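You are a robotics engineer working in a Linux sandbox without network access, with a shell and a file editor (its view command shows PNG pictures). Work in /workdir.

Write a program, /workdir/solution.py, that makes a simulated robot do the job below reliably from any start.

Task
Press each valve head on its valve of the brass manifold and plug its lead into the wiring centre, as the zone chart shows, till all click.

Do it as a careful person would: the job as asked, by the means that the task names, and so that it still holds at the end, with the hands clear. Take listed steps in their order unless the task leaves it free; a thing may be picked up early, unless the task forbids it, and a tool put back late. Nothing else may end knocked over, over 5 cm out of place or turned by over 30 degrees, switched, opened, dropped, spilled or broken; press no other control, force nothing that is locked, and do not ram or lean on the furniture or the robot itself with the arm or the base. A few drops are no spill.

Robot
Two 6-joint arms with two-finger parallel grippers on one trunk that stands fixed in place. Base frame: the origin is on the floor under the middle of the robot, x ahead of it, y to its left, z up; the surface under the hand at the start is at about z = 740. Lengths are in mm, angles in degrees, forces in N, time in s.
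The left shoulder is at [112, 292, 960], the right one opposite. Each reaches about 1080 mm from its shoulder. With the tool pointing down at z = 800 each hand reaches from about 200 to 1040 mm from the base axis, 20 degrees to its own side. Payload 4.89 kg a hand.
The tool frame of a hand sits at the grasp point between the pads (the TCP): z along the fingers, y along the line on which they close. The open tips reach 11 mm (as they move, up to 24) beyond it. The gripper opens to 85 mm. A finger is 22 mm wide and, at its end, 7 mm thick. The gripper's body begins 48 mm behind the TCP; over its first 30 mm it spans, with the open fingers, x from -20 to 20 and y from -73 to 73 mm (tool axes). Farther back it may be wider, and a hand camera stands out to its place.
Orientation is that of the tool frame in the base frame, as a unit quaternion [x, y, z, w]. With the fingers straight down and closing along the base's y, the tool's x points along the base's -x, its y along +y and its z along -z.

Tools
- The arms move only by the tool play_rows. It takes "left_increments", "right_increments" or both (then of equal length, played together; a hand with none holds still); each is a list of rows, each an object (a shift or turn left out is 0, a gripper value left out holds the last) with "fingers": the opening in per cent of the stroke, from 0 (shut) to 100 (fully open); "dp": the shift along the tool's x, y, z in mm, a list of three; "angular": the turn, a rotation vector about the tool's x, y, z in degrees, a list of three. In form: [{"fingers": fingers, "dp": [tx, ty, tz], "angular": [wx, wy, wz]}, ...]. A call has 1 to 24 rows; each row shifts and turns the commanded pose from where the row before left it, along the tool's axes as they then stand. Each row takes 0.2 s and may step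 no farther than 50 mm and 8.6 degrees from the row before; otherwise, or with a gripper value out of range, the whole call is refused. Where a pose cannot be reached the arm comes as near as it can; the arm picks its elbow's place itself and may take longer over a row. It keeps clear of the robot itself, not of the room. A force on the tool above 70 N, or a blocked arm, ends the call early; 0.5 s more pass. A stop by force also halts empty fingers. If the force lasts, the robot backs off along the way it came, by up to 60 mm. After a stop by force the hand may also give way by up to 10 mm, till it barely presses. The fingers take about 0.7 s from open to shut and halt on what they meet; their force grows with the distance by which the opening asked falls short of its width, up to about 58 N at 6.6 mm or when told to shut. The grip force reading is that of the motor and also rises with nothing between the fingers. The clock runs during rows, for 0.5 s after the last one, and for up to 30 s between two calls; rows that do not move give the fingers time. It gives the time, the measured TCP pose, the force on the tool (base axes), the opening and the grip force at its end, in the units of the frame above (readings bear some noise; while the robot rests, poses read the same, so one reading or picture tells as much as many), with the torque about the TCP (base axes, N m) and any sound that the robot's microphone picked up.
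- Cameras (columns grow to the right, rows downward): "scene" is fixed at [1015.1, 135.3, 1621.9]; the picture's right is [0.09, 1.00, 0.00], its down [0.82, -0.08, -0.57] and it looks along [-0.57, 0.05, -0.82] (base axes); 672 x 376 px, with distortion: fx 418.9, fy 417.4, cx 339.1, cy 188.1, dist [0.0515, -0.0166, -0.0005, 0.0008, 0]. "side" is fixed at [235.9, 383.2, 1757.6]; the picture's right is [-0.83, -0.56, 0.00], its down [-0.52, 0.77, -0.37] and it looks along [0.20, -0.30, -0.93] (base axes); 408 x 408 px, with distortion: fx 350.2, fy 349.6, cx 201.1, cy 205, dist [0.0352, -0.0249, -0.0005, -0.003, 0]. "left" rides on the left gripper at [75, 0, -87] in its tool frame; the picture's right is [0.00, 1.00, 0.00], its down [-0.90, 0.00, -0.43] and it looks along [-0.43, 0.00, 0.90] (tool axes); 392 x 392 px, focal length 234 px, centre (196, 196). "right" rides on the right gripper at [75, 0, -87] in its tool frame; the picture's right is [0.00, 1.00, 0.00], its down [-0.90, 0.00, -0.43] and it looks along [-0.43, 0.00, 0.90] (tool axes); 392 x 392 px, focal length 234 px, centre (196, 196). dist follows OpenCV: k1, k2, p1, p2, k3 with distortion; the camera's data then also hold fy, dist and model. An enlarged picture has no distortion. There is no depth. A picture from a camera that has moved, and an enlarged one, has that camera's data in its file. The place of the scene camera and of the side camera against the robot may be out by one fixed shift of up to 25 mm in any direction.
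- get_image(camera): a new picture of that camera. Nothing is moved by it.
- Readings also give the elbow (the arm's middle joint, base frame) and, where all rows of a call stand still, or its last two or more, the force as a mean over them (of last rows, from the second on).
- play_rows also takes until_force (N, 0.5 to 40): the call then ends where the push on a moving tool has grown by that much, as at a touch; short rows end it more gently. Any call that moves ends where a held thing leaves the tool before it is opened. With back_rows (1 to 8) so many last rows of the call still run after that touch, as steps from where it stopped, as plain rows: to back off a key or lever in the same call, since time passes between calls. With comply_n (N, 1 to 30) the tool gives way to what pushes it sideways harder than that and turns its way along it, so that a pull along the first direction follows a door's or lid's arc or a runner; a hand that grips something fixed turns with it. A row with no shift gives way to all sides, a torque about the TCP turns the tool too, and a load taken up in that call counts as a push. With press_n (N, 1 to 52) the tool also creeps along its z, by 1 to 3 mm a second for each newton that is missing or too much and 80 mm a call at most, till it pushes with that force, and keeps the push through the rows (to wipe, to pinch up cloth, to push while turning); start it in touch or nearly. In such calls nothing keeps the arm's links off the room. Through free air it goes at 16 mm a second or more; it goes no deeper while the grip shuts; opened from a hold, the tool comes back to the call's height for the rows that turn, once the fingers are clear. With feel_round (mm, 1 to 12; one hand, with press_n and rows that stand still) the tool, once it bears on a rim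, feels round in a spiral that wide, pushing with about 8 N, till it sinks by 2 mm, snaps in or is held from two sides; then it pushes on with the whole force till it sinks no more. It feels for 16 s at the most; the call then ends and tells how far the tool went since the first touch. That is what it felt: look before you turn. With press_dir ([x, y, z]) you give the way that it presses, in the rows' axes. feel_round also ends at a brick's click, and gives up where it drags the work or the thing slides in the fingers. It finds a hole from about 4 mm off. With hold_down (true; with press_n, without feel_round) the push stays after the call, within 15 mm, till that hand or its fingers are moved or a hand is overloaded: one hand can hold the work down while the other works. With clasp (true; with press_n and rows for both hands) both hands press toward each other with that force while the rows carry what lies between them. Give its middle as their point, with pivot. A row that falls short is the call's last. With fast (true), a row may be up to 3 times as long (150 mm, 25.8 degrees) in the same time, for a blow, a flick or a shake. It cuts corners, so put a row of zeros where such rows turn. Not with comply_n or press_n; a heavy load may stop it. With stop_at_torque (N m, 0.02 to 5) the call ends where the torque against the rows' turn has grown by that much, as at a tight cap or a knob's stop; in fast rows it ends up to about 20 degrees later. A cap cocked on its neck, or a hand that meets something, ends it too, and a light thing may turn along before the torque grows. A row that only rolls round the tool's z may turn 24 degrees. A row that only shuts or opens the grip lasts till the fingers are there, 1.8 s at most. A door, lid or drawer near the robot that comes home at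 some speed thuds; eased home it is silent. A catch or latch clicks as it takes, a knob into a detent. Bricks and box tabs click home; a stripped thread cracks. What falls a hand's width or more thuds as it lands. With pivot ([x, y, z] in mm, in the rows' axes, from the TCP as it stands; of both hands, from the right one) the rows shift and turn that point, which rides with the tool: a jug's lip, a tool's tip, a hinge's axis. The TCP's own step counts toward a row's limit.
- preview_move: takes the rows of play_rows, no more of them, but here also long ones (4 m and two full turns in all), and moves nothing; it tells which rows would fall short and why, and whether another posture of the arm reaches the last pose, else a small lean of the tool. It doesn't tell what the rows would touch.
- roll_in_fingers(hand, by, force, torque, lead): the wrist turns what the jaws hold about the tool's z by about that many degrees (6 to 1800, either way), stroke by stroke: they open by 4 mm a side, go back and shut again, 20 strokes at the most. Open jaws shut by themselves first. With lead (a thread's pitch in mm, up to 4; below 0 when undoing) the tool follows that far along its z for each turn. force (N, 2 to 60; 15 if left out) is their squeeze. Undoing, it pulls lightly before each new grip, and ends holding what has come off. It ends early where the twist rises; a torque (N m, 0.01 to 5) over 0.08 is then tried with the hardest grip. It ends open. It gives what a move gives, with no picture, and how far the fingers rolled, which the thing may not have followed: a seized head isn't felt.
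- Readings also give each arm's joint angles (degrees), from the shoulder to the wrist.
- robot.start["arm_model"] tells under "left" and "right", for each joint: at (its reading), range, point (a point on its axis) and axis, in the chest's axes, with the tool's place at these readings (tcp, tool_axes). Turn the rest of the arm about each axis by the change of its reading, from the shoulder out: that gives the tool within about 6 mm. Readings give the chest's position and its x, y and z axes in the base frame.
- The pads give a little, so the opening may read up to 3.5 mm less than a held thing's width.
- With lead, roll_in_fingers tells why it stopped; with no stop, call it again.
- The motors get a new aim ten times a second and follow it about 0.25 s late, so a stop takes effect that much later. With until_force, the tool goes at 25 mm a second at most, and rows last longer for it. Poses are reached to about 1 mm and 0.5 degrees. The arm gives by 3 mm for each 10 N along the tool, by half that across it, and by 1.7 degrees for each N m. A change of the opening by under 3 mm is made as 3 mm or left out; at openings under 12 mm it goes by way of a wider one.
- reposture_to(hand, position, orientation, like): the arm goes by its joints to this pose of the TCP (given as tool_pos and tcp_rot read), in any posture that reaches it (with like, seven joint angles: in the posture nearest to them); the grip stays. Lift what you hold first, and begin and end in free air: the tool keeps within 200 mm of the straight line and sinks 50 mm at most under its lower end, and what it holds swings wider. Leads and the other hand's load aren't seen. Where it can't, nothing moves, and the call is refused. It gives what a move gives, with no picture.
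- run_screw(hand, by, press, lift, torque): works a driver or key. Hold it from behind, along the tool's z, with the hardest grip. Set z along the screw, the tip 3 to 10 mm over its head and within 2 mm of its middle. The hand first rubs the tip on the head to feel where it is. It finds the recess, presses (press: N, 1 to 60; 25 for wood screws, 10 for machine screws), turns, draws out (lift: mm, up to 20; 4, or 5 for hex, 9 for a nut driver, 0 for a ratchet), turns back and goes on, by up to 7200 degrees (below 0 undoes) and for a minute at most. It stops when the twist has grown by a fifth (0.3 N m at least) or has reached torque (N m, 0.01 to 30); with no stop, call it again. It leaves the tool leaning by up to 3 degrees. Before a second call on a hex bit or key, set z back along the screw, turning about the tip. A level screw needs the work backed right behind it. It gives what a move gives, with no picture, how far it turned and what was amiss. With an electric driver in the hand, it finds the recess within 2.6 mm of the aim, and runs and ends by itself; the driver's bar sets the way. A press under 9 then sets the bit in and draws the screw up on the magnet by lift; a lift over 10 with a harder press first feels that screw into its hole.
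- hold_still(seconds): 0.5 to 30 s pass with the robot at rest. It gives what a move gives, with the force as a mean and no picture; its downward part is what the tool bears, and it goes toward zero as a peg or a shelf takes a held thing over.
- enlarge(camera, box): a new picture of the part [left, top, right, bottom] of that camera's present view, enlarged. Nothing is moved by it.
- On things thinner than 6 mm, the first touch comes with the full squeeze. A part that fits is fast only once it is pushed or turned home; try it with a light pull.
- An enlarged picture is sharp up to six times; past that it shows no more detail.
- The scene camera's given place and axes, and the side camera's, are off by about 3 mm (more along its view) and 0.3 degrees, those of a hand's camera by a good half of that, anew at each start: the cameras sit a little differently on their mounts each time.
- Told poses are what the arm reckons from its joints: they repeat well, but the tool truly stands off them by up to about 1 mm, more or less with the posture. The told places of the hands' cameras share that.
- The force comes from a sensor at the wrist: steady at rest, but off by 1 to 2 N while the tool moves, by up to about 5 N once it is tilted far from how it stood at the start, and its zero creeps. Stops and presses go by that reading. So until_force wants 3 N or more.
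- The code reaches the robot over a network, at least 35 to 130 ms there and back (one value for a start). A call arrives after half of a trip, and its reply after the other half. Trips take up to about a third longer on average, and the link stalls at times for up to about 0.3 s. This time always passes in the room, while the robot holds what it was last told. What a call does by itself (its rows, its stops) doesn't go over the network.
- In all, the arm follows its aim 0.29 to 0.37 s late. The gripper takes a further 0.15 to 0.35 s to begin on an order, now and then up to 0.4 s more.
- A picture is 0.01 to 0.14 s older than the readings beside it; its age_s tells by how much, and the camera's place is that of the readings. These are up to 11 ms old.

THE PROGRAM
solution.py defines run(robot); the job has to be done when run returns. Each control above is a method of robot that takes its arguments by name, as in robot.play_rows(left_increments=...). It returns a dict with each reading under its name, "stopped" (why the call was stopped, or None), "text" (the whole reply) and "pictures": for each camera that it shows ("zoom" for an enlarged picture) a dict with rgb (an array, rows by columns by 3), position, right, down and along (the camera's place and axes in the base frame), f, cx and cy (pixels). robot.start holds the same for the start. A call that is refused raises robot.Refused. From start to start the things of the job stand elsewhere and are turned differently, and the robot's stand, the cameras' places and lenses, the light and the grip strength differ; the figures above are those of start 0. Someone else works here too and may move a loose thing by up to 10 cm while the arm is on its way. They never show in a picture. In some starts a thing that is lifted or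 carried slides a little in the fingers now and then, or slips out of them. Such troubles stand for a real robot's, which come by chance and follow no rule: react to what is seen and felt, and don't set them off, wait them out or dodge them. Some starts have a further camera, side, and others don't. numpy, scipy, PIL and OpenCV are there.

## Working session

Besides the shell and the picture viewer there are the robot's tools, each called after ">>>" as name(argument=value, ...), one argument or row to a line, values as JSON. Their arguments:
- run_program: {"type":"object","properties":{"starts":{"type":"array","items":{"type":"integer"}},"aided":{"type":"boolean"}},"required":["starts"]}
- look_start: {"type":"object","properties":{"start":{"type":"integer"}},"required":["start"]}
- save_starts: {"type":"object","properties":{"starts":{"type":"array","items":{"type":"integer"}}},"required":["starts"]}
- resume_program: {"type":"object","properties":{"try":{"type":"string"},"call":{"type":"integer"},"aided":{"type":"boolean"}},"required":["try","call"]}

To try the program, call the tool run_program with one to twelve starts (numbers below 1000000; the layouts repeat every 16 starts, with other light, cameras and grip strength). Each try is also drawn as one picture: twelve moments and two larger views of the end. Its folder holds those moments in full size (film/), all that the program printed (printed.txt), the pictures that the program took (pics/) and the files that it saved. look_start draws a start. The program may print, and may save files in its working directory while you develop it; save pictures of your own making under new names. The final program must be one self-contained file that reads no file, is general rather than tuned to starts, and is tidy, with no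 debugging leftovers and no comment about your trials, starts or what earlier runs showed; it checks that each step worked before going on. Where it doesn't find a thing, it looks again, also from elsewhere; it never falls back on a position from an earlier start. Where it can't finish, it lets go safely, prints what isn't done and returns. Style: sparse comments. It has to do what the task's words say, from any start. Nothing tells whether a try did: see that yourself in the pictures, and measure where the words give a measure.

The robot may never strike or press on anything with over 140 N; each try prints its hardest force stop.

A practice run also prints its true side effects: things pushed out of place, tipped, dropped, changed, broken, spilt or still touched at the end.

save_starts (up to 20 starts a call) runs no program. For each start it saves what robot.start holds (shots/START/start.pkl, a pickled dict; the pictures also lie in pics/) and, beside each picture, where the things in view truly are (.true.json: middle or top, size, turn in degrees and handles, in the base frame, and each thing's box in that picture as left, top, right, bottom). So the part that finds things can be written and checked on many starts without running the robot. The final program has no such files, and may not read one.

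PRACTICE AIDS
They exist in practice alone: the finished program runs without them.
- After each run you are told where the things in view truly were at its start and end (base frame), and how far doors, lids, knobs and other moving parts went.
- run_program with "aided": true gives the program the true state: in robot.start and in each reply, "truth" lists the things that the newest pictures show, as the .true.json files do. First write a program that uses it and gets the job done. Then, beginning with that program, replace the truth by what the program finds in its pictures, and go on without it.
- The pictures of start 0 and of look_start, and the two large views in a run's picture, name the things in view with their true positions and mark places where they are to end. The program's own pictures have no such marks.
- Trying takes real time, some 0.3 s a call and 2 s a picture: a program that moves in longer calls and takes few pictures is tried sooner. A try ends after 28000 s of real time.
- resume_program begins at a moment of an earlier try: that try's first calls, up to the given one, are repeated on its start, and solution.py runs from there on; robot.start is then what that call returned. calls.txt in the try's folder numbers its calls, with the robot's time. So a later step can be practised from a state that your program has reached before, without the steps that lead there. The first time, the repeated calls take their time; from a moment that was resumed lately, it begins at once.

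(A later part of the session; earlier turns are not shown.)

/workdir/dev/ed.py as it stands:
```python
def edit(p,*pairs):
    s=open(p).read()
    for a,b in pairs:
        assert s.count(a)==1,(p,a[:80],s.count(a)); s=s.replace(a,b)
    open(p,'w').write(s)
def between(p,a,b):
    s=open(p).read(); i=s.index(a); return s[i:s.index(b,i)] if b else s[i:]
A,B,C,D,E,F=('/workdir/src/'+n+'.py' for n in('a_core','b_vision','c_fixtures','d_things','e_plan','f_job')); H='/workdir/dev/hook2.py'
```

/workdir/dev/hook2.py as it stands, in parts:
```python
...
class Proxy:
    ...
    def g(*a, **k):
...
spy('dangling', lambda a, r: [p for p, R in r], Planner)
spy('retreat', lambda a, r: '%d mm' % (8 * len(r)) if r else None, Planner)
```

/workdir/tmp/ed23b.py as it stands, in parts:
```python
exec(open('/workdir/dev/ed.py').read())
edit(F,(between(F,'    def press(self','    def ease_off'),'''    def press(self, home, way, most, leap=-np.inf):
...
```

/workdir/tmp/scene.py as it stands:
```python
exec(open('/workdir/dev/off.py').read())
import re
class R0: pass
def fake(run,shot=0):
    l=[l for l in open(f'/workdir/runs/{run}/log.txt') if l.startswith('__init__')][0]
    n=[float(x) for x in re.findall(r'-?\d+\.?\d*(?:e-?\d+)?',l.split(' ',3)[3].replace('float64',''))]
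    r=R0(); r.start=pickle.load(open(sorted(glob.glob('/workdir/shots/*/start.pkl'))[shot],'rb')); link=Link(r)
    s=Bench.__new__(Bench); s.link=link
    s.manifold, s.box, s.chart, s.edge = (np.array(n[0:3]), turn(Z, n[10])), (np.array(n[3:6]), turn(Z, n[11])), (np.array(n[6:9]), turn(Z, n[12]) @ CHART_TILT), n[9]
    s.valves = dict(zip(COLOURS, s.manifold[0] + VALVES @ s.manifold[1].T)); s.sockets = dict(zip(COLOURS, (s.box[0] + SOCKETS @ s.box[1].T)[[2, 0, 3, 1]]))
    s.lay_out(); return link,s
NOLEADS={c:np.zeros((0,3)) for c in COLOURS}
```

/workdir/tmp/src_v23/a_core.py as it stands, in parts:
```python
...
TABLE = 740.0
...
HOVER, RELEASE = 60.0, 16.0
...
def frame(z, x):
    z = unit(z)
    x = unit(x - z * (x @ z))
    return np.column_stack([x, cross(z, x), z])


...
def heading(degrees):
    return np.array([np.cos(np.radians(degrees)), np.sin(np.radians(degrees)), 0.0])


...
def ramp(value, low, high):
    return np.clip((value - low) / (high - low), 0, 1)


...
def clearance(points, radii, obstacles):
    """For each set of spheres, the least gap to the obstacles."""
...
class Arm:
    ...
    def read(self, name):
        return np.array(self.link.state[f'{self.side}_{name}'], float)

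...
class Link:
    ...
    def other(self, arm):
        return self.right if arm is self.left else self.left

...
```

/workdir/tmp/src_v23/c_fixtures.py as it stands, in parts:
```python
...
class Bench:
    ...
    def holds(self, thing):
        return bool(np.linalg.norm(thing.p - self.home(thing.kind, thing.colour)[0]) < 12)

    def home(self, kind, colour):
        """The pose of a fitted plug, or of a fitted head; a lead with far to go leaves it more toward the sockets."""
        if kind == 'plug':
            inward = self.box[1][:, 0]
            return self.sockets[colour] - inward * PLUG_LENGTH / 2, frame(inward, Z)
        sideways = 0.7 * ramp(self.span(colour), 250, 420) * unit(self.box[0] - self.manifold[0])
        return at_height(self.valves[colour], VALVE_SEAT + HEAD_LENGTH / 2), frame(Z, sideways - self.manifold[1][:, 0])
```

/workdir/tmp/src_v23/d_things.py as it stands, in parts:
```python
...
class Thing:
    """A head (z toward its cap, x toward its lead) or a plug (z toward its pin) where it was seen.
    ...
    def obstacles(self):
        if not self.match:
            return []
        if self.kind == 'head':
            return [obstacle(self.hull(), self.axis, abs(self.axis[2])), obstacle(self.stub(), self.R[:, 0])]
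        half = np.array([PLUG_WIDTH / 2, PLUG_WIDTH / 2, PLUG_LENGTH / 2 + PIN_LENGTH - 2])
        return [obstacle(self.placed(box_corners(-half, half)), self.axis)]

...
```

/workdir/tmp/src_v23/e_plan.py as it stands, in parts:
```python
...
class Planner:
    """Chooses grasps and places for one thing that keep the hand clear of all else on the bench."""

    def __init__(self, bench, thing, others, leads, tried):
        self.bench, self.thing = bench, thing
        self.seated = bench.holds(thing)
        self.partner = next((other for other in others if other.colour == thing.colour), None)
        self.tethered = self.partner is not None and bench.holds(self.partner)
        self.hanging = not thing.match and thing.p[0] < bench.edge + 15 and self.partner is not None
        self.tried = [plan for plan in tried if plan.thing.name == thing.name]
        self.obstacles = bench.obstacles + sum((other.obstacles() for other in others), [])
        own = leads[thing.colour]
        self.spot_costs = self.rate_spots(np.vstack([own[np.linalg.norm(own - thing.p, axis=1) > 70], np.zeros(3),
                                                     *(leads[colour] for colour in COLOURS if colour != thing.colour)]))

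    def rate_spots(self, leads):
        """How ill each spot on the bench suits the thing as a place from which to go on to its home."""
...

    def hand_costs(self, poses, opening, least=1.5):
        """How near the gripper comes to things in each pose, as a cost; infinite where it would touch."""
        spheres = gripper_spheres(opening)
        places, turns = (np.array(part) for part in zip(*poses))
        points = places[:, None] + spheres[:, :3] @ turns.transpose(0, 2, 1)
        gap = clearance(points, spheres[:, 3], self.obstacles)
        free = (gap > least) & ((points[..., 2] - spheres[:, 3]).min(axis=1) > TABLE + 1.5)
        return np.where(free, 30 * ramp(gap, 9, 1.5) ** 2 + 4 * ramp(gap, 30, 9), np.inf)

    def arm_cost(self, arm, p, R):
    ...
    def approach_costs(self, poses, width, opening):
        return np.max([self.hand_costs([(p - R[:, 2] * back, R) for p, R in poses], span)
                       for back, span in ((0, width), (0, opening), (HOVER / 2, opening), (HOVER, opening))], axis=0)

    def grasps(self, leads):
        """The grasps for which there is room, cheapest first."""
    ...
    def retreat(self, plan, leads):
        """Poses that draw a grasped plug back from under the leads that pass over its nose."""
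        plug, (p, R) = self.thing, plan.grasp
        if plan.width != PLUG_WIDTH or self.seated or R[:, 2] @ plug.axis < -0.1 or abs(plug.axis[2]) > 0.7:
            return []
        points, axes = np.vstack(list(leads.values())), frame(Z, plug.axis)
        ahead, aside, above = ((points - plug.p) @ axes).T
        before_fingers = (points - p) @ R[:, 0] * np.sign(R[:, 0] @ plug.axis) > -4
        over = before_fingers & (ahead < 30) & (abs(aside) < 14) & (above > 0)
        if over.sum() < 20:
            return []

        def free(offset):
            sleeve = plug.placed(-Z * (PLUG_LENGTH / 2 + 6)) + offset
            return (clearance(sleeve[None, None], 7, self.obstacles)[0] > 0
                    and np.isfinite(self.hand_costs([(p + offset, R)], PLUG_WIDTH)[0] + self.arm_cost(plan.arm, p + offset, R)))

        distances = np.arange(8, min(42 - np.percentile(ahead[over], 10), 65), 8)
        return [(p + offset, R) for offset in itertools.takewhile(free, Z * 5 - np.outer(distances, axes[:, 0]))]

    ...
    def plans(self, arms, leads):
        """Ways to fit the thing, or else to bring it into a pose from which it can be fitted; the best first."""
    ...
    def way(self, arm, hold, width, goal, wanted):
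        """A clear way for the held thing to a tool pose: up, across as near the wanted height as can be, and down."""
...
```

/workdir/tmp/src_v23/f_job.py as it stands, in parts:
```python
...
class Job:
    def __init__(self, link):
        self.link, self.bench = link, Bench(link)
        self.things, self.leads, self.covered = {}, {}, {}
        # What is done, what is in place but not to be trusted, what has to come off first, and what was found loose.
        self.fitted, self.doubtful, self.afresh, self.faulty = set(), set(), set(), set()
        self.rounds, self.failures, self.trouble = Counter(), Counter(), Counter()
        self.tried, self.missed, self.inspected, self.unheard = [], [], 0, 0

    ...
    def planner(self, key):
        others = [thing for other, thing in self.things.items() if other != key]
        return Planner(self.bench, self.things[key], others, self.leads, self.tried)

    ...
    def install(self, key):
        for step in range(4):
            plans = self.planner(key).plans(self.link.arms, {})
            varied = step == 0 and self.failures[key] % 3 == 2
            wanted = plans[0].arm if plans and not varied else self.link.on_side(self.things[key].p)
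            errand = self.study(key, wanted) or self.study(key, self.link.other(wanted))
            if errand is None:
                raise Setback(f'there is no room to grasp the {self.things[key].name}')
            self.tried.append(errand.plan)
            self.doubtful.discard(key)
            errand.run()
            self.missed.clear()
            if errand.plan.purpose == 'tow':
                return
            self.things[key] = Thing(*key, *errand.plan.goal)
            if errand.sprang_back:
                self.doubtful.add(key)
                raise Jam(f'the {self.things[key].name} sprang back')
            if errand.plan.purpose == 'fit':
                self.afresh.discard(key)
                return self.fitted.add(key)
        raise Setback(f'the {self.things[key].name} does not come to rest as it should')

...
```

```bash
cd /workdir && cat > tmp/ed24.py <<'EOF'
exec(open('/workdir/dev/ed.py').read())
edit(E,('''    """Chooses grasps and places for one thing that keep the hand clear of all else on the bench."""

    def __init__(self, bench, thing, others, leads, tried):
        self.bench, self.thing = bench, thing
''','''    """Chooses grasps and places for one thing that keep the hand clear of all else on the bench.

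    Where that has left no room, cramped counts how often: the grasping hand may then brush what gives way.
    """

    def __init__(self, bench, thing, others, leads, tried, cramped):
        self.bench, self.thing, self.cramped = bench, thing, cramped
'''),
('''        own = leads[thing.colour]
        self.spot_costs''','''        firm = [other for other in others if bench.holds(other) or (other.kind == 'head' and cramped < 3)]
        self.firm = bench.obstacles + sum((other.obstacles()[:1] for other in firm), [])
        own = leads[thing.colour]
        self.spot_costs'''),
('''    def hand_costs(self, poses, opening, least=1.5):
''','''    def hand_costs(self, poses, opening, least=1.5, brushing=False):
'''),
('''        free = (gap > least) & ((points[..., 2] - spheres[:, 3]).min(axis=1) > TABLE + 1.5)
        return np.where(free, 30 * ramp(gap, 9, 1.5) ** 2 + 4 * ramp(gap, 30, 9), np.inf)
''','''        free = (clearance(points, spheres[:, 3], self.firm) if brushing else gap) > least
        free &= (points[..., 2] - spheres[:, 3]).min(axis=1) > TABLE + 1.5
        return np.where(free, 30 * ramp(gap, 9, 1.5) ** 2 + 4 * ramp(gap, 30, 9) + 8 * np.maximum(-gap, 0), np.inf)
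'''),
('''        return np.max([self.hand_costs([(p - R[:, 2] * back, R) for p, R in poses], span)
                       for''','''        least = 1.5 if self.cramped < 2 else -1.5
        return np.max([self.hand_costs([(p - R[:, 2] * back, R) for p, R in poses], span, least, self.cramped > 0)
                       for'''),
('''        """Poses that draw a grasped plug back from under the leads that pass over its nose."""
        plug, (p, R) = self.thing, plan.grasp
''','''        """Poses that draw a grasped thing out of a cramped place, or a plug from under the leads that pass over its nose."""
        plug, (p, R) = self.thing, plan.grasp
        if self.cramped and not self.seated:
            return [(p - R[:, 2] * HOVER, R)]
'''))
edit(F,('''        self.rounds, self.failures, self.trouble = Counter(), Counter(), Counter()
''','''        self.rounds, self.failures, self.cramped, self.trouble = Counter(), Counter(), Counter(), Counter()
'''),
('others, self.leads, self.tried)','others, self.leads, self.tried, self.cramped[key])'),
('''            if errand is None:
                raise''','''            if errand is None:
                self.cramped[key] += 1
                raise'''),
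('''            self.missed.clear()
''','''            self.missed.clear()
            self.cramped[key] = 0
'''))
edit(H,("'%d mm' % (8 * len(r)) if r else None","'%.0f mm' % np.linalg.norm(r[-1][0] - a[1].grasp[0]) if r else None"))
EOF
python3 tmp/ed24.py; cat > tmp/t98.py <<'EOF'
exec(open('/workdir/tmp/scene.py').read())
link,b=fake('033_start98',2)
oth=[Thing('head',c,*b.home('head',c)) for c in ('red','blue','yellow')]
oth+=[Thing('plug','yellow',np.array([592,78,752.]),frame(heading(-90),Z)),Thing('plug','blue',np.array([547,116,748.]),frame(heading(0),Z))]
ax=heading(-37); g=Thing('head','green',np.array([616.7,117.9,780.]),frame(ax,heading(53)+Z))
for c in range(4):
    P=Planner(b,g,oth,NOLEADS,[],c); print(c,len(P.grasps({})))
    for p in P.plans(link.arms,{})[:3]: print('   ',round(p.cost),p.arm.side,p.purpose,p.width,p.opening,p.grasp[0]-g.p,p.grasp[1][:,2].round(2).tolist())
EOF
python3 tmp/t98.py
```

```text
0 0
1 22
    283 right lay 52.0 70.0 [-12.5 -16.6  12. ] [0.52, 0.69, -0.5]
    286 left lay 52.0 70.0 [-12.5 -16.6  12. ] [0.52, 0.69, -0.5]
    289 right lay 52.0 61.0 [-12.5 -16.6  12. ] [0.52, 0.69, -0.5]
2 54
    279 left lay 42.6 51.6 [ 0.2 -3.5 10. ] [0.42, -0.01, -0.91]
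    282 right lay 42.6 51.6 [ 0.2 -3.5 10. ] [0.42, -0.01, -0.91]
    282 right lay 42.6 51.6 [ 0.2 -3.5 10. ] [0.42, -0.01, -0.91]
3 54
    279 left lay 42.6 51.6 [ 0.2 -3.5 10. ] [0.42, -0.01, -0.91]
    282 right lay 42.6 51.6 [ 0.2 -3.5 10. ] [0.42, -0.01, -0.91]
    282 right lay 42.6 51.6 [ 0.2 -3.5 10. ] [0.42, -0.01, -0.91]
```

```bash
cd /workdir; wc -l src/*.py; cat dev/resume.py; cat mk.sh
```

```text
   449 src/a_core.py
   337 src/b_vision.py
   279 src/c_fixtures.py
   189 src/d_things.py
   325 src/e_plan.py
   435 src/f_job.py
  2014 total
# usage: resume.py RUN "gh rh bh yh rp ..." [extra python]  -> solution.py with the bench of that run and those things fitted
import sys,re,pickle,subprocess,numpy as np
d='/workdir/runs/'+sys.argv[1]
fix=([eval(l[4:]) for l in open(d+'/log.txt') if l.startswith('FIX')] or [None])[0]
l=[l for l in open(d+'/log.txt') if l.startswith('__init__')][0]
n=[float(x) for x in re.findall(r'-?\d+\.?\d*(?:e-?\d+)?',l.split(' ',3)[3].replace('float64',''))]
cy=n[12] if l.count('float64')>3 else np.degrees(np.arctan2(0,1))
subprocess.run('/workdir/mk.sh')
open('/workdir/solution.py','a').write(f'''
def _bench(s, link):
    s.link = link; n = {n}
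    s.manifold, s.box, s.chart, s.edge = (np.array(n[0:3]), turn(Z, n[10])), (np.array(n[3:6]), turn(Z, n[11])), (np.array(n[6:9]), turn(Z, {cy}) @ CHART_TILT), n[9]
    s.valves = dict(zip(COLOURS, s.manifold[0] + VALVES @ s.manifold[1].T)); s.sockets = dict(zip(COLOURS, (s.box[0] + SOCKETS @ s.box[1].T)[[2, 0, 3, 1]]))
    for arm, fx in zip(link.arms, (s.manifold, s.box)):
        if {fix}: arm.camera_fix, arm.white = map(np.array, ({fix} or dict())[arm.side])
        else:
            arm.white = white_point([link.use(arm).peer(s.box[0] + Y * 100, 100, 400), arm.peer(s.chart[0], 430, 290, lean=45)]); s.tune(arm, fx[0])
    s.lay_out(); log('__init__ @0 v0', n)
Bench.__init__ = _bench
_ji = Job.__init__
def _job(s, link):
    _ji(s, link)
    for w in {sys.argv[2]!r}.split():
        key = dict(h='head', p='plug')[w[1]], [c for c in COLOURS if c[0] == w[0]][0]
        s.fitted.add(key); s.things[key] = Thing(*key, *s.bench.home(*key))
    s.unheard = len(s.fitted)
    {sys.argv[3] if len(sys.argv)>3 else 'pass'}
Job.__init__ = _job
''')
#!/bin/bash
cd /workdir; if [ "$1" = final ]; then cat src/*.py > solution.py; else cat src/*.py dev/hook2.py > solution.py; fi; python3 -m py_compile solution.py && echo built $(wc -l < solution.py)
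```

```bash
cd /workdir; cat src/f_job.py
```

```text
# ---------------------------------------------------------------- handling

class Errand:
    """Carries out one plan: grasps the thing, carries it, and fits it or sets it down."""

    def __init__(self, plan, planner, leads, claimed, failures, afresh):
        self.plan, self.planner, self.leads, self.claimed = plan, planner, leads, claimed
        self.failures, self.afresh = failures, afresh
        self.arm, self.thing, self.hold, self.view, self.sprang_back = plan.arm, plan.thing, None, None, False

    def run(self):
        if self.plan.purpose == 'tow':
            return self.tow()
        try:
            self.pick()
            if self.plan.purpose == 'fit':
                self.fit()
            else:
                self.set_down(self.plan.goal)
        except Exception:
            self.back_out()
            raise

    def look(self, p):
        self.arm.play([{}])
        self.view = self.arm.look(p, 120 if self.thing.kind == 'head' else 85)
        return self.view

    def check_place(self):
        thing, view = self.thing, self.look(self.thing.p)
        sight = np.linspace(view.place, thing.p + unit(view.place - thing.p) * 30, 20)
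        if clearance(sight[None], 8, self.planner.bench.obstacles)[0] < 0:
            return
        p, R = thing.p, thing.R
        for shape, stride in zip(SHAPES[thing.kind], (3, 1)):
            evidence = Evidence([view], shape, thing.colour, thing.p, self.claimed)
            p, R, _ = evidence.climb(p, R, [X, Y], [Z / 25], stride, stride / 8)
        aside = np.linalg.norm(cross(p - thing.p, unit(p - view.place)))
        elsewhere = aside > 4 or np.linalg.norm(p - thing.p) > 12 or R[:, 2] @ thing.axis < 0.95
        if evidence.match(thing.p, thing.R) < (evidence.match(p, R) - 0.1 if elsewhere else -1) or evidence.match(p, R) < 0:
            raise Setback(f'the {thing.name} is no longer where it was')

    def pick(self):
        arm, thing, (p, R) = self.arm, self.thing, self.plan.grasp
        arm.travel(p - R[:, 2] * HOVER, R, opening=self.plan.opening)
        self.check_place()
        arm.move((p, R), step=5, until_force=6)
        if np.linalg.norm(arm.pose[0] - p) > 2.5:
            raise Setback(f'something is in the way of the {thing.name}')
        arm.grip(0)
        if not self.gripping():
            raise Setback(f'the fingers did not close cleanly on the {thing.name}')
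        self.hold = within(arm.pose, (thing.p, thing.R))[0] * [1, 0, 1], R.T @ thing.R
        if retreat := self.planner.retreat(self.plan, self.leads):
            arm.move(*retreat, until_force=8)

    def tow(self):
        arm, (p, R) = self.arm, self.plan.grasp
        arm.travel(p + Z * HOVER, R, opening=self.plan.opening)
        try:
            if arm.move((p + Z * 5, R), step=10, until_force=6):
                raise Setback(f'something is in the way of the {self.thing.colour} lead')
            if arm.move((p - Z * 4, R), step=2, until_force=3):
                arm.move((arm.pose[0] + Z * 0.5, R))
            arm.grip(0)
            if self.planner.hanging:
                arm.move(self.planner.hoist(p, R), step=20, until_force=10)
            way = self.planner.way(arm, (Z * finger_reach(0), np.eye(3)), 0, self.plan.goal, 0)
            arm.move(*way, step=20, until_force=10)
        finally:
            self.let_go()

    def gripping(self):
        return abs(self.arm.width - self.plan.width + 0.3) < 2.2

    def sight_hold(self, p, R):
        """The shift and the turn about the line of the fingers that a picture shows the held thing to have made."""
        kind, view, pivot = self.thing.kind, self.look(p), self.arm.pose[1][:, 1]
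        ray = unit(p - view.place)
        shifts, spins = [cross(pivot, ray), pivot / 2], [pivot / 14]
        if kind == 'head':
            shifts.append(2 * ray)
        elif self.plan.width == PLUG_WIDTH:
            R = frame(R[:, 2], cross(pivot, R[:, 2]))
        coloured = Evidence([view], SHAPES[kind][0], self.thing.colour, p, self.claimed)
        fits = [(p, R), coloured.climb(p, R, shifts, spins, 4, 0.5)]
        for blur, stride in ((3.0, 1.0), (1.3, 0.4)):
            edges = Edges(view, kind, blur)
            fits = [edges.climb(*fit[:2], shifts, spins, stride, 0.1) for fit in fits]
        seen, turned, contrast = fits[1] if fits[1][2] > fits[0][2] + 0.02 else fits[0]
        if coloured.match(seen, turned, ['own']) < -0.3:
            contrast = 0.0
        return seen - p - pivot * ((seen - p) @ pivot), angle_about(pivot, R[:, 2], turned[:, 2]), contrast

    def check_hold(self):
        """Looks whether the thing has slid in the fingers, and takes that into account."""
        if not self.gripping():
            raise Setback(f'the {self.thing.name} slipped')
        place, axes = self.arm.pose
        p, R = place + axes @ self.hold[0], axes @ self.hold[1]
        shift, angle, contrast = self.sight_hold(p, R)
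        if contrast < 0.5:
            return
        if np.linalg.norm(shift) > 2 or abs(angle) > 4.5:
            self.hold = within(self.arm.pose, (p + shift, turn(axes[:, 1], angle) @ R))
        if self.thing.kind == 'plug' and self.plan.purpose == 'fit' and (np.linalg.norm(shift) > 5 or abs(angle) > 25):
            raise Setback(f'the {self.thing.name} has slid too far in the fingers')

    def pose_for(self, thing_pose, offset):
        p, R = holding(self.hold, thing_pose)
        return p + offset, R

    def carry(self, goal, height=40):
        arm = self.arm
        for pose in self.planner.way(arm, self.hold, self.plan.width, goal, height):
            if np.linalg.norm(pose[0] - arm.aim[0]) > 1 or angle_between(pose[1], arm.aim[1]) > 1:
                # The force reading drifts as the tool tilts, so only a level carry can be guarded closely.
                self.draw(pose, 11 if pose[1][:, 2] @ arm.aim[1][:, 2] > 0.9 else 18)
        if np.linalg.norm(arm.pose[0] - goal[0]) > 5:
            raise Setback('the arm fell short')

    def draw(self, pose, guard):
        if self.arm.move(pose, step=20, until_force=guard):
            raise Snag(f'the {self.thing.name} is held back') if self.gripping() else Setback(f'the {self.thing.name} slipped')

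    def has_room(self, thing_pose):
        return np.isfinite(self.planner.hand_costs([self.pose_for(thing_pose, 0)], self.plan.width, least=-1)[0])

    def set_down(self, thing_pose):
        self.carry(self.pose_for(thing_pose, Z * 30), (40, 120, 40, 190)[self.failures % 4])
        planned = self.hold
        self.check_hold()
        if not self.has_room(thing_pose):
            self.hold = planned
        self.arm.reach(self.pose_for(thing_pose, Z * 30))
        self.arm.move(self.pose_for(thing_pose, -Z * 5), step=3, until_force=4)
        self.let_go()

    def let_go(self):
        arm, self.hold = self.arm, None
        arm.grip(max(arm.width, self.plan.width) + RELEASE)
        arm.withdraw()

    def socket_crossed(self):
        """Whether the last picture shows another lead between the held plug and its socket."""
        socket, axes = self.planner.bench.sockets[self.thing.colour], self.planner.bench.box[1]
        face = socket + np.mgrid[0:1, -8:9, -14:7].reshape(3, -1).T @ axes.T
        foreign = sum(self.view.shades[colour] for colour in COLOURS if colour != self.thing.colour)
        return self.view.sample(foreign * self.view.clear, face[None]).mean() > 0.07

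    def fit(self):
        # A head is lifted till its lead hangs clear below it, and a plug passes over the other leads.
        arm, home = self.arm, self.plan.goal
        if self.thing.kind == 'head':
            way, travel = -Z, VALVE_TOP - VALVE_SEAT
            height = 40 if self.planner.tethered else (240, 150, 240, 190)[self.failures % 4]
            staging, most, leap = Z * (travel + 14) - self.planner.bench.manifold[1][:, 0] * 90, 55, -np.inf
        else:
            way, travel = home[1][:, 2], PIN_LENGTH
            height = (120, 120, 40, 190)[self.failures % 4]
            staging, most = -way * (travel + 22), (38 if self.failures < 3 else 55)
            # A plug that clicks without a leap forward has a lead caught between it and the box.
            leap = 2.2 if self.failures < 5 else -np.inf
        if self.planner.seated:
            if not self.afresh:
                self.press(self.pose_for(home, 0)[0], way, 42)
                return self.ease_off(way)
            arm.shift(-way * (travel + 18), step=3)
        if self.afresh and self.thing.kind == 'head' and not self.planner.tethered:
            for pose in self.planner.dangling(arm, arm.aim, self.pose_for(home, staging)):
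                self.draw(pose, 11)
            height = 240
        self.carry(self.pose_for(home, staging), height)
        for feeling in (False, True, True):
            self.check_hold()
            if self.thing.kind == 'plug' and self.failures < 3 and self.socket_crossed():
                raise Setback(f'a lead lies between the {self.thing.name} and its socket')
            if not self.has_room(home):
                raise Setback(f'the {self.thing.name} has slid too far in the fingers')
            self.draw(self.pose_for(home, -way * (travel + 14)), 11)
            for gap in (7, 3.5):
                arm.move(self.pose_for(home, -way * (travel + gap)), step=3, until_force=6)
            end = self.pose_for(home, 0)[0]
            if (feeling and self.feel(way)) or self.press(end, way, most, leap):
                return self.ease_off(way)
            entered = self.thing.kind == 'plug' and (end - arm.pose[0]) @ way < 4
            arm.move((arm.pose[0] - way * (travel + 18), arm.aim[1]), step=3)
            if entered:
                break
        raise Jam(f'the {self.thing.name} does not go home')

    def feel(self, way):
        """Feels round for the opening; true if the thing clicked in."""
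        arm, heard = self.arm, len(self.arm.link.sounds)
        arm.play([{}] * 3, press_n=35, feel_round=7, press_dir=(arm.pose[1].T @ way).tolist())
        arm.aim = arm.pose
        return arm.link.heard(heard, 'snap', 'click')

    def press(self, home, way, most, leap=-np.inf):
        """Pushes on in small steps till the thing sits firm or bears on the rim; true if it clicked and went on by leap."""
        arm = self.arm
        heard, rest, touch = len(arm.link.sounds), arm.force, None
        before_click, since_click = [], 0
        for _ in range(30):
            push, short = (rest - arm.force) @ way, (home - arm.pose[0]) @ way
            if arm.link.heard(heard, 'snap', 'click'):
                since_click += 1
            else:
                before_click = [*before_click[-1:], short]
            leapt = since_click > 0 and before_click[0] - short > leap
            if push > (20 if leapt or since_click > 1 else most + 10 * since_click) or short < -7 or not self.gripping():
                break
            if touch is None and push > 5:
                touch = push, short
            if push > 20 and short > 4 and not since_click and touch[1] - short < 0.06 * (push - touch[0]):
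                break
            arm.shift(way * 1.8, loaded=True)
        return leapt

    def ease_off(self, way):
        (p, R), heard = self.arm.pose, len(self.arm.link.sounds)
        self.arm.move((p + way * 1.5, R), loaded=True)
        self.let_go()
        self.sprang_back = self.arm.link.latched(heard) < 0

    def back_out(self):
        """After a setback, leaves the thing on the bench and the hand above it."""
        arm = self.arm
        if self.hold is not None and arm.width > self.plan.width - 6:
            p, R = self.plan.grasp
            if self.planner.seated:
                p = p - X * 110 - Z * (self.thing.hull()[:, 2].min() - TABLE)
            try:
                self.carry((p + Z * 30, R))
            except Setback:
                pass
            arm.move((at_height(arm.aim[0], p[2] - 6), arm.aim[1]), step=5, until_force=5)
        self.let_go()


class Job:
    def __init__(self, link):
        self.link, self.bench = link, Bench(link)
        self.things, self.leads, self.covered = {}, {}, {}
        # What is done, what is in place but not to be trusted, what has to come off first, and what was found loose.
        self.fitted, self.doubtful, self.afresh, self.faulty = set(), set(), set(), set()
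        self.rounds, self.failures, self.cramped, self.trouble = Counter(), Counter(), Counter(), Counter()
        self.tried, self.missed, self.inspected, self.unheard = [], [], 0, 0

    def claims(self, without=None):
        return self.bench.claims + sum((thing.claims() for key, thing in self.things.items() if key != without), [])

    def find(self, views, key, middle, half, near=None):
        claimed = self.claims(key)
        thing = find_thing(views, *key, middle, half, claimed, near)
        if thing is None and key[0] == 'head':
            return find_upturned(views, *key, middle, half, claimed, near)
        return thing

    def survey(self, back=0, aside=0, up=0):
        """Finds the things that are not fitted yet."""
        middle = self.bench.middle
        views = self.link.scan([middle + Y * (y + aside) for y in (330, 110, -110, -330)], 20 + back, 440 + up, lean=-10)
        self.things = {key: self.things[key] for key in self.fitted | self.doubtful}
        searches = [('head', find_thing), ('head', find_upturned), ('plug', find_thing)]
        for (kind, search), colour in itertools.product(searches, COLOURS):
            if (kind, colour) not in self.things:
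                thing = search(views, kind, colour, middle, SEARCH_HALF, self.claims())
                if thing is not None and not self.disproved(thing):
                    self.things[kind, colour], self.covered[kind, colour] = thing, cover(views, thing)
        self.leads = leads_from_above(views, middle, self.claims())
        guesses = {key: self.lead_end(key) for key in self.pending() if key not in self.things}
        self.things.update({key: thing for key, thing in guesses.items() if thing is not None})

    def disproved(self, thing):
        """Whether closer looks have lately found nothing where a survey shows this thing."""
        misses = sum(missed.name == thing.name and np.linalg.norm(missed.p - thing.p) < 30 for missed in self.missed)
        return misses >= (1 if thing.match < 0.55 else 2)

    def planner(self, key):
        others = [thing for other, thing in self.things.items() if other != key]
        return Planner(self.bench, self.things[key], others, self.leads, self.tried, self.cramped[key])

    def lead_end(self, key):
        """Where the lead of a thing that is not to be seen ends or leaves the bench, or None."""
        points = self.leads[key[1]]
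        points = points[points[:, 0] < self.bench.spots[:, 0].max()]
        partner = self.things.get(('plug' if key[0] == 'head' else 'head', key[1]))
        if partner is None or len(points) < 20:
            return None
        along = along_lead(points, at_height(partner.p, TABLE))
        at_edge = (abs(points[:, 0] - self.bench.edge) < 8) & (self.rounds[key] % 3 < 2)
        return Thing(*key, points[np.argmax(np.where(along < 900, along, 0) + 900 * at_edge * (at_edge.sum() > 3))] + Z * 5, np.eye(3), match=0.0)

    def study(self, key, arm):
        """Looks at a thing from close by; gives an errand that this arm can do with it, or None."""
        near, guessed = self.things[key].p, not self.things[key].match
        viewpoints = self.planner(key).viewpoints(arm, self.failures[key])
        if not viewpoints:
            return None
        awkward, close, wide = guessed or self.failures[key], [], []
        for viewpoint in viewpoints:
            close.append(self.link.use(arm).peer(near, *viewpoint, span=190))
            wide.append(arm.look() if awkward else close[-1])
        thing = self.things[key] if key in self.doubtful else self.find(close, key, near, (70, 70), near)
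        if thing is None and not guessed:
            self.missed.append(self.things[key])
            raise Setback(f'the {self.things[key].name} is not where it was')
        self.things[key] = thing or Thing(*key, near, np.eye(3), match=0.0)
        planner, leads = self.planner(key), leads_about(wide, near, 180 if awkward else 90, self.claims())
        plan = next(filter(planner.feasible, planner.plans([arm], leads)[:12]), None)
        return plan and Errand(plan, planner, leads, self.claims(key), self.failures[key], key in self.afresh)

    def install(self, key):
        for step in range(4):
            plans = self.planner(key).plans(self.link.arms, {})
            varied = step == 0 and self.failures[key] % 3 == 2
            wanted = plans[0].arm if plans and not varied else self.link.on_side(self.things[key].p)
            errand = self.study(key, wanted) or self.study(key, self.link.other(wanted))
            if errand is None:
                self.cramped[key] += 1
                raise Setback(f'there is no room to grasp the {self.things[key].name}')
            self.tried.append(errand.plan)
            self.doubtful.discard(key)
            errand.run()
            self.missed.clear()
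            self.cramped[key] = 0
            if errand.plan.purpose == 'tow':
                return
            self.things[key] = Thing(*key, *errand.plan.goal)
            if errand.sprang_back:
                self.doubtful.add(key)
                raise Jam(f'the {self.things[key].name} sprang back')
            if errand.plan.purpose == 'fit':
                self.afresh.discard(key)
                return self.fitted.add(key)
        raise Setback(f'the {self.things[key].name} does not come to rest as it should')

    def pending(self):
        """What is to be done next. The heads go first, since a lead that is fast at both ends traps what lies under it."""
        for kind in ('head', 'plug'):
            keys = [(kind, colour) for colour in COLOURS if (kind, colour) not in self.fitted and self.rounds[kind, colour] < 24]
            if keys:
                break
        return keys

    def turn_of(self, key):
        """What could fall goes first. Near sockets go before far ones, but a lead that will be taut comes last."""
        thing, bench, span = self.things[key], self.bench, self.bench.span(key[1])
        if thing.kind == 'head':
            order = span / 2 - 600 * ramp(thing.p[0] - bench.edge, 75, 45)
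        else:
            order = 2 * np.linalg.norm(bench.sockets[thing.colour] - bench.manifold[0]) + 12 * max(span - 410, 0)
            order -= 400 * bool(thing.match) * ramp(thing.p[0] - bench.edge, 50, 25)
        return order + 800 * self.covered.get(key, 0) + 25 * (self.failures[key] + self.rounds[key]) + 300 * (not thing.match)

    def inspect(self):
        """Looks at all that was fitted, and takes off the list what is not in its place."""
        self.inspected = len(self.link.sounds)
        for kind, arm, outward, play in (('plug', self.link.right, -1, 2.0), ('head', self.link.left, 1, 3.0)):
            keys = [key for key in self.fitted if key[0] == kind]
            if keys:
                middle = np.mean([self.things[key].p for key in keys], axis=0)
                views = [self.link.use(arm).peer(middle, 140, 230, aside, lean=8, span=300) for aside in (-50, 50)]
                for key in keys:
                    thing = self.things[key]
                    evidence = Evidence(views, SHAPES[kind][1], key[1], thing.p, self.claims(key))
                    seen = evidence.climb(thing.p, thing.R, [thing.axis], [], 2, 0.2)[0]
                    if (seen - thing.p) @ thing.axis * outward > play or evidence.match(seen, thing.R, ['own']) < 0.15:
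                        self.fitted.remove(key)
                        self.failures[key] += 1
                        (self.afresh if key in self.faulty else self.faulty).add(key)
        # A head that has come loose can sit just as low as a fast one, so an unexplained sound has them all pressed again.
        if self.link.latched() + self.unheard < len(self.fitted):
            self.unheard = len(self.fitted) - self.link.latched()
            self.doubtful |= {key for key in self.fitted if key[0] == 'head'}
            self.fitted -= self.doubtful

    def work(self):
        while True:
            try:
                if not self.pending() or self.link.heard(self.inspected, 'pop'):
                    self.inspect()
                    if not self.pending():
                        return
                self.survey(*VIEWPOINTS[self.failures.total() % len(VIEWPOINTS)])
                key = min((key for key in self.pending() if key in self.things), key=self.turn_of, default=None)
            except Exception as setback:
                print('Looking again:', setback)
                key = None
            if key is None:
                if not self.pending():
                    return
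                for key in self.pending():
                    self.note(key, Setback(f'the {key[1]} {key[0]} is not to be seen'))
                continue
            try:
                self.install(key)
                self.note(key)
            except Exception as setback:
                self.note(key, setback)

    def note(self, key, setback=None):
        """Counts a round. If a plug keeps giving trouble, its head comes off again so that the lead can hang free."""
        kind, colour = key
        self.rounds[key] += 1
        if setback is not None:
            print('Trying again:', setback)
            self.failures[key] += 1
        if isinstance(setback, Jam):
            self.afresh.add(key)
        if kind == 'plug' and key not in self.fitted:
            self.trouble[colour] += 4 if isinstance(setback, Snag) else 1
            if self.trouble[colour] >= 8 and ('head', colour) in self.fitted:
                self.trouble[colour] = 0
                self.fitted.remove(('head', colour))
                self.doubtful.add(('head', colour))
                self.afresh.add(('head', colour))


def run(robot):
    link, left_to_do = Link(robot), 'all of it'
    try:
        job = Job(link)
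        job.work()
        left_to_do = ', '.join(f'the {colour} {kind}' for kind in ('head', 'plug') for colour in COLOURS
                               if (kind, colour) not in job.fitted)
    except Exception as setback:
        print('Giving up:', setback)
    for arm in link.arms:
        try:
            arm.park()
        except Setback:
            print(f'The {arm.side} arm could not be parked.')
    print(f'Not done: {left_to_do}.' if left_to_do else 'All heads and plugs have clicked home.')
```

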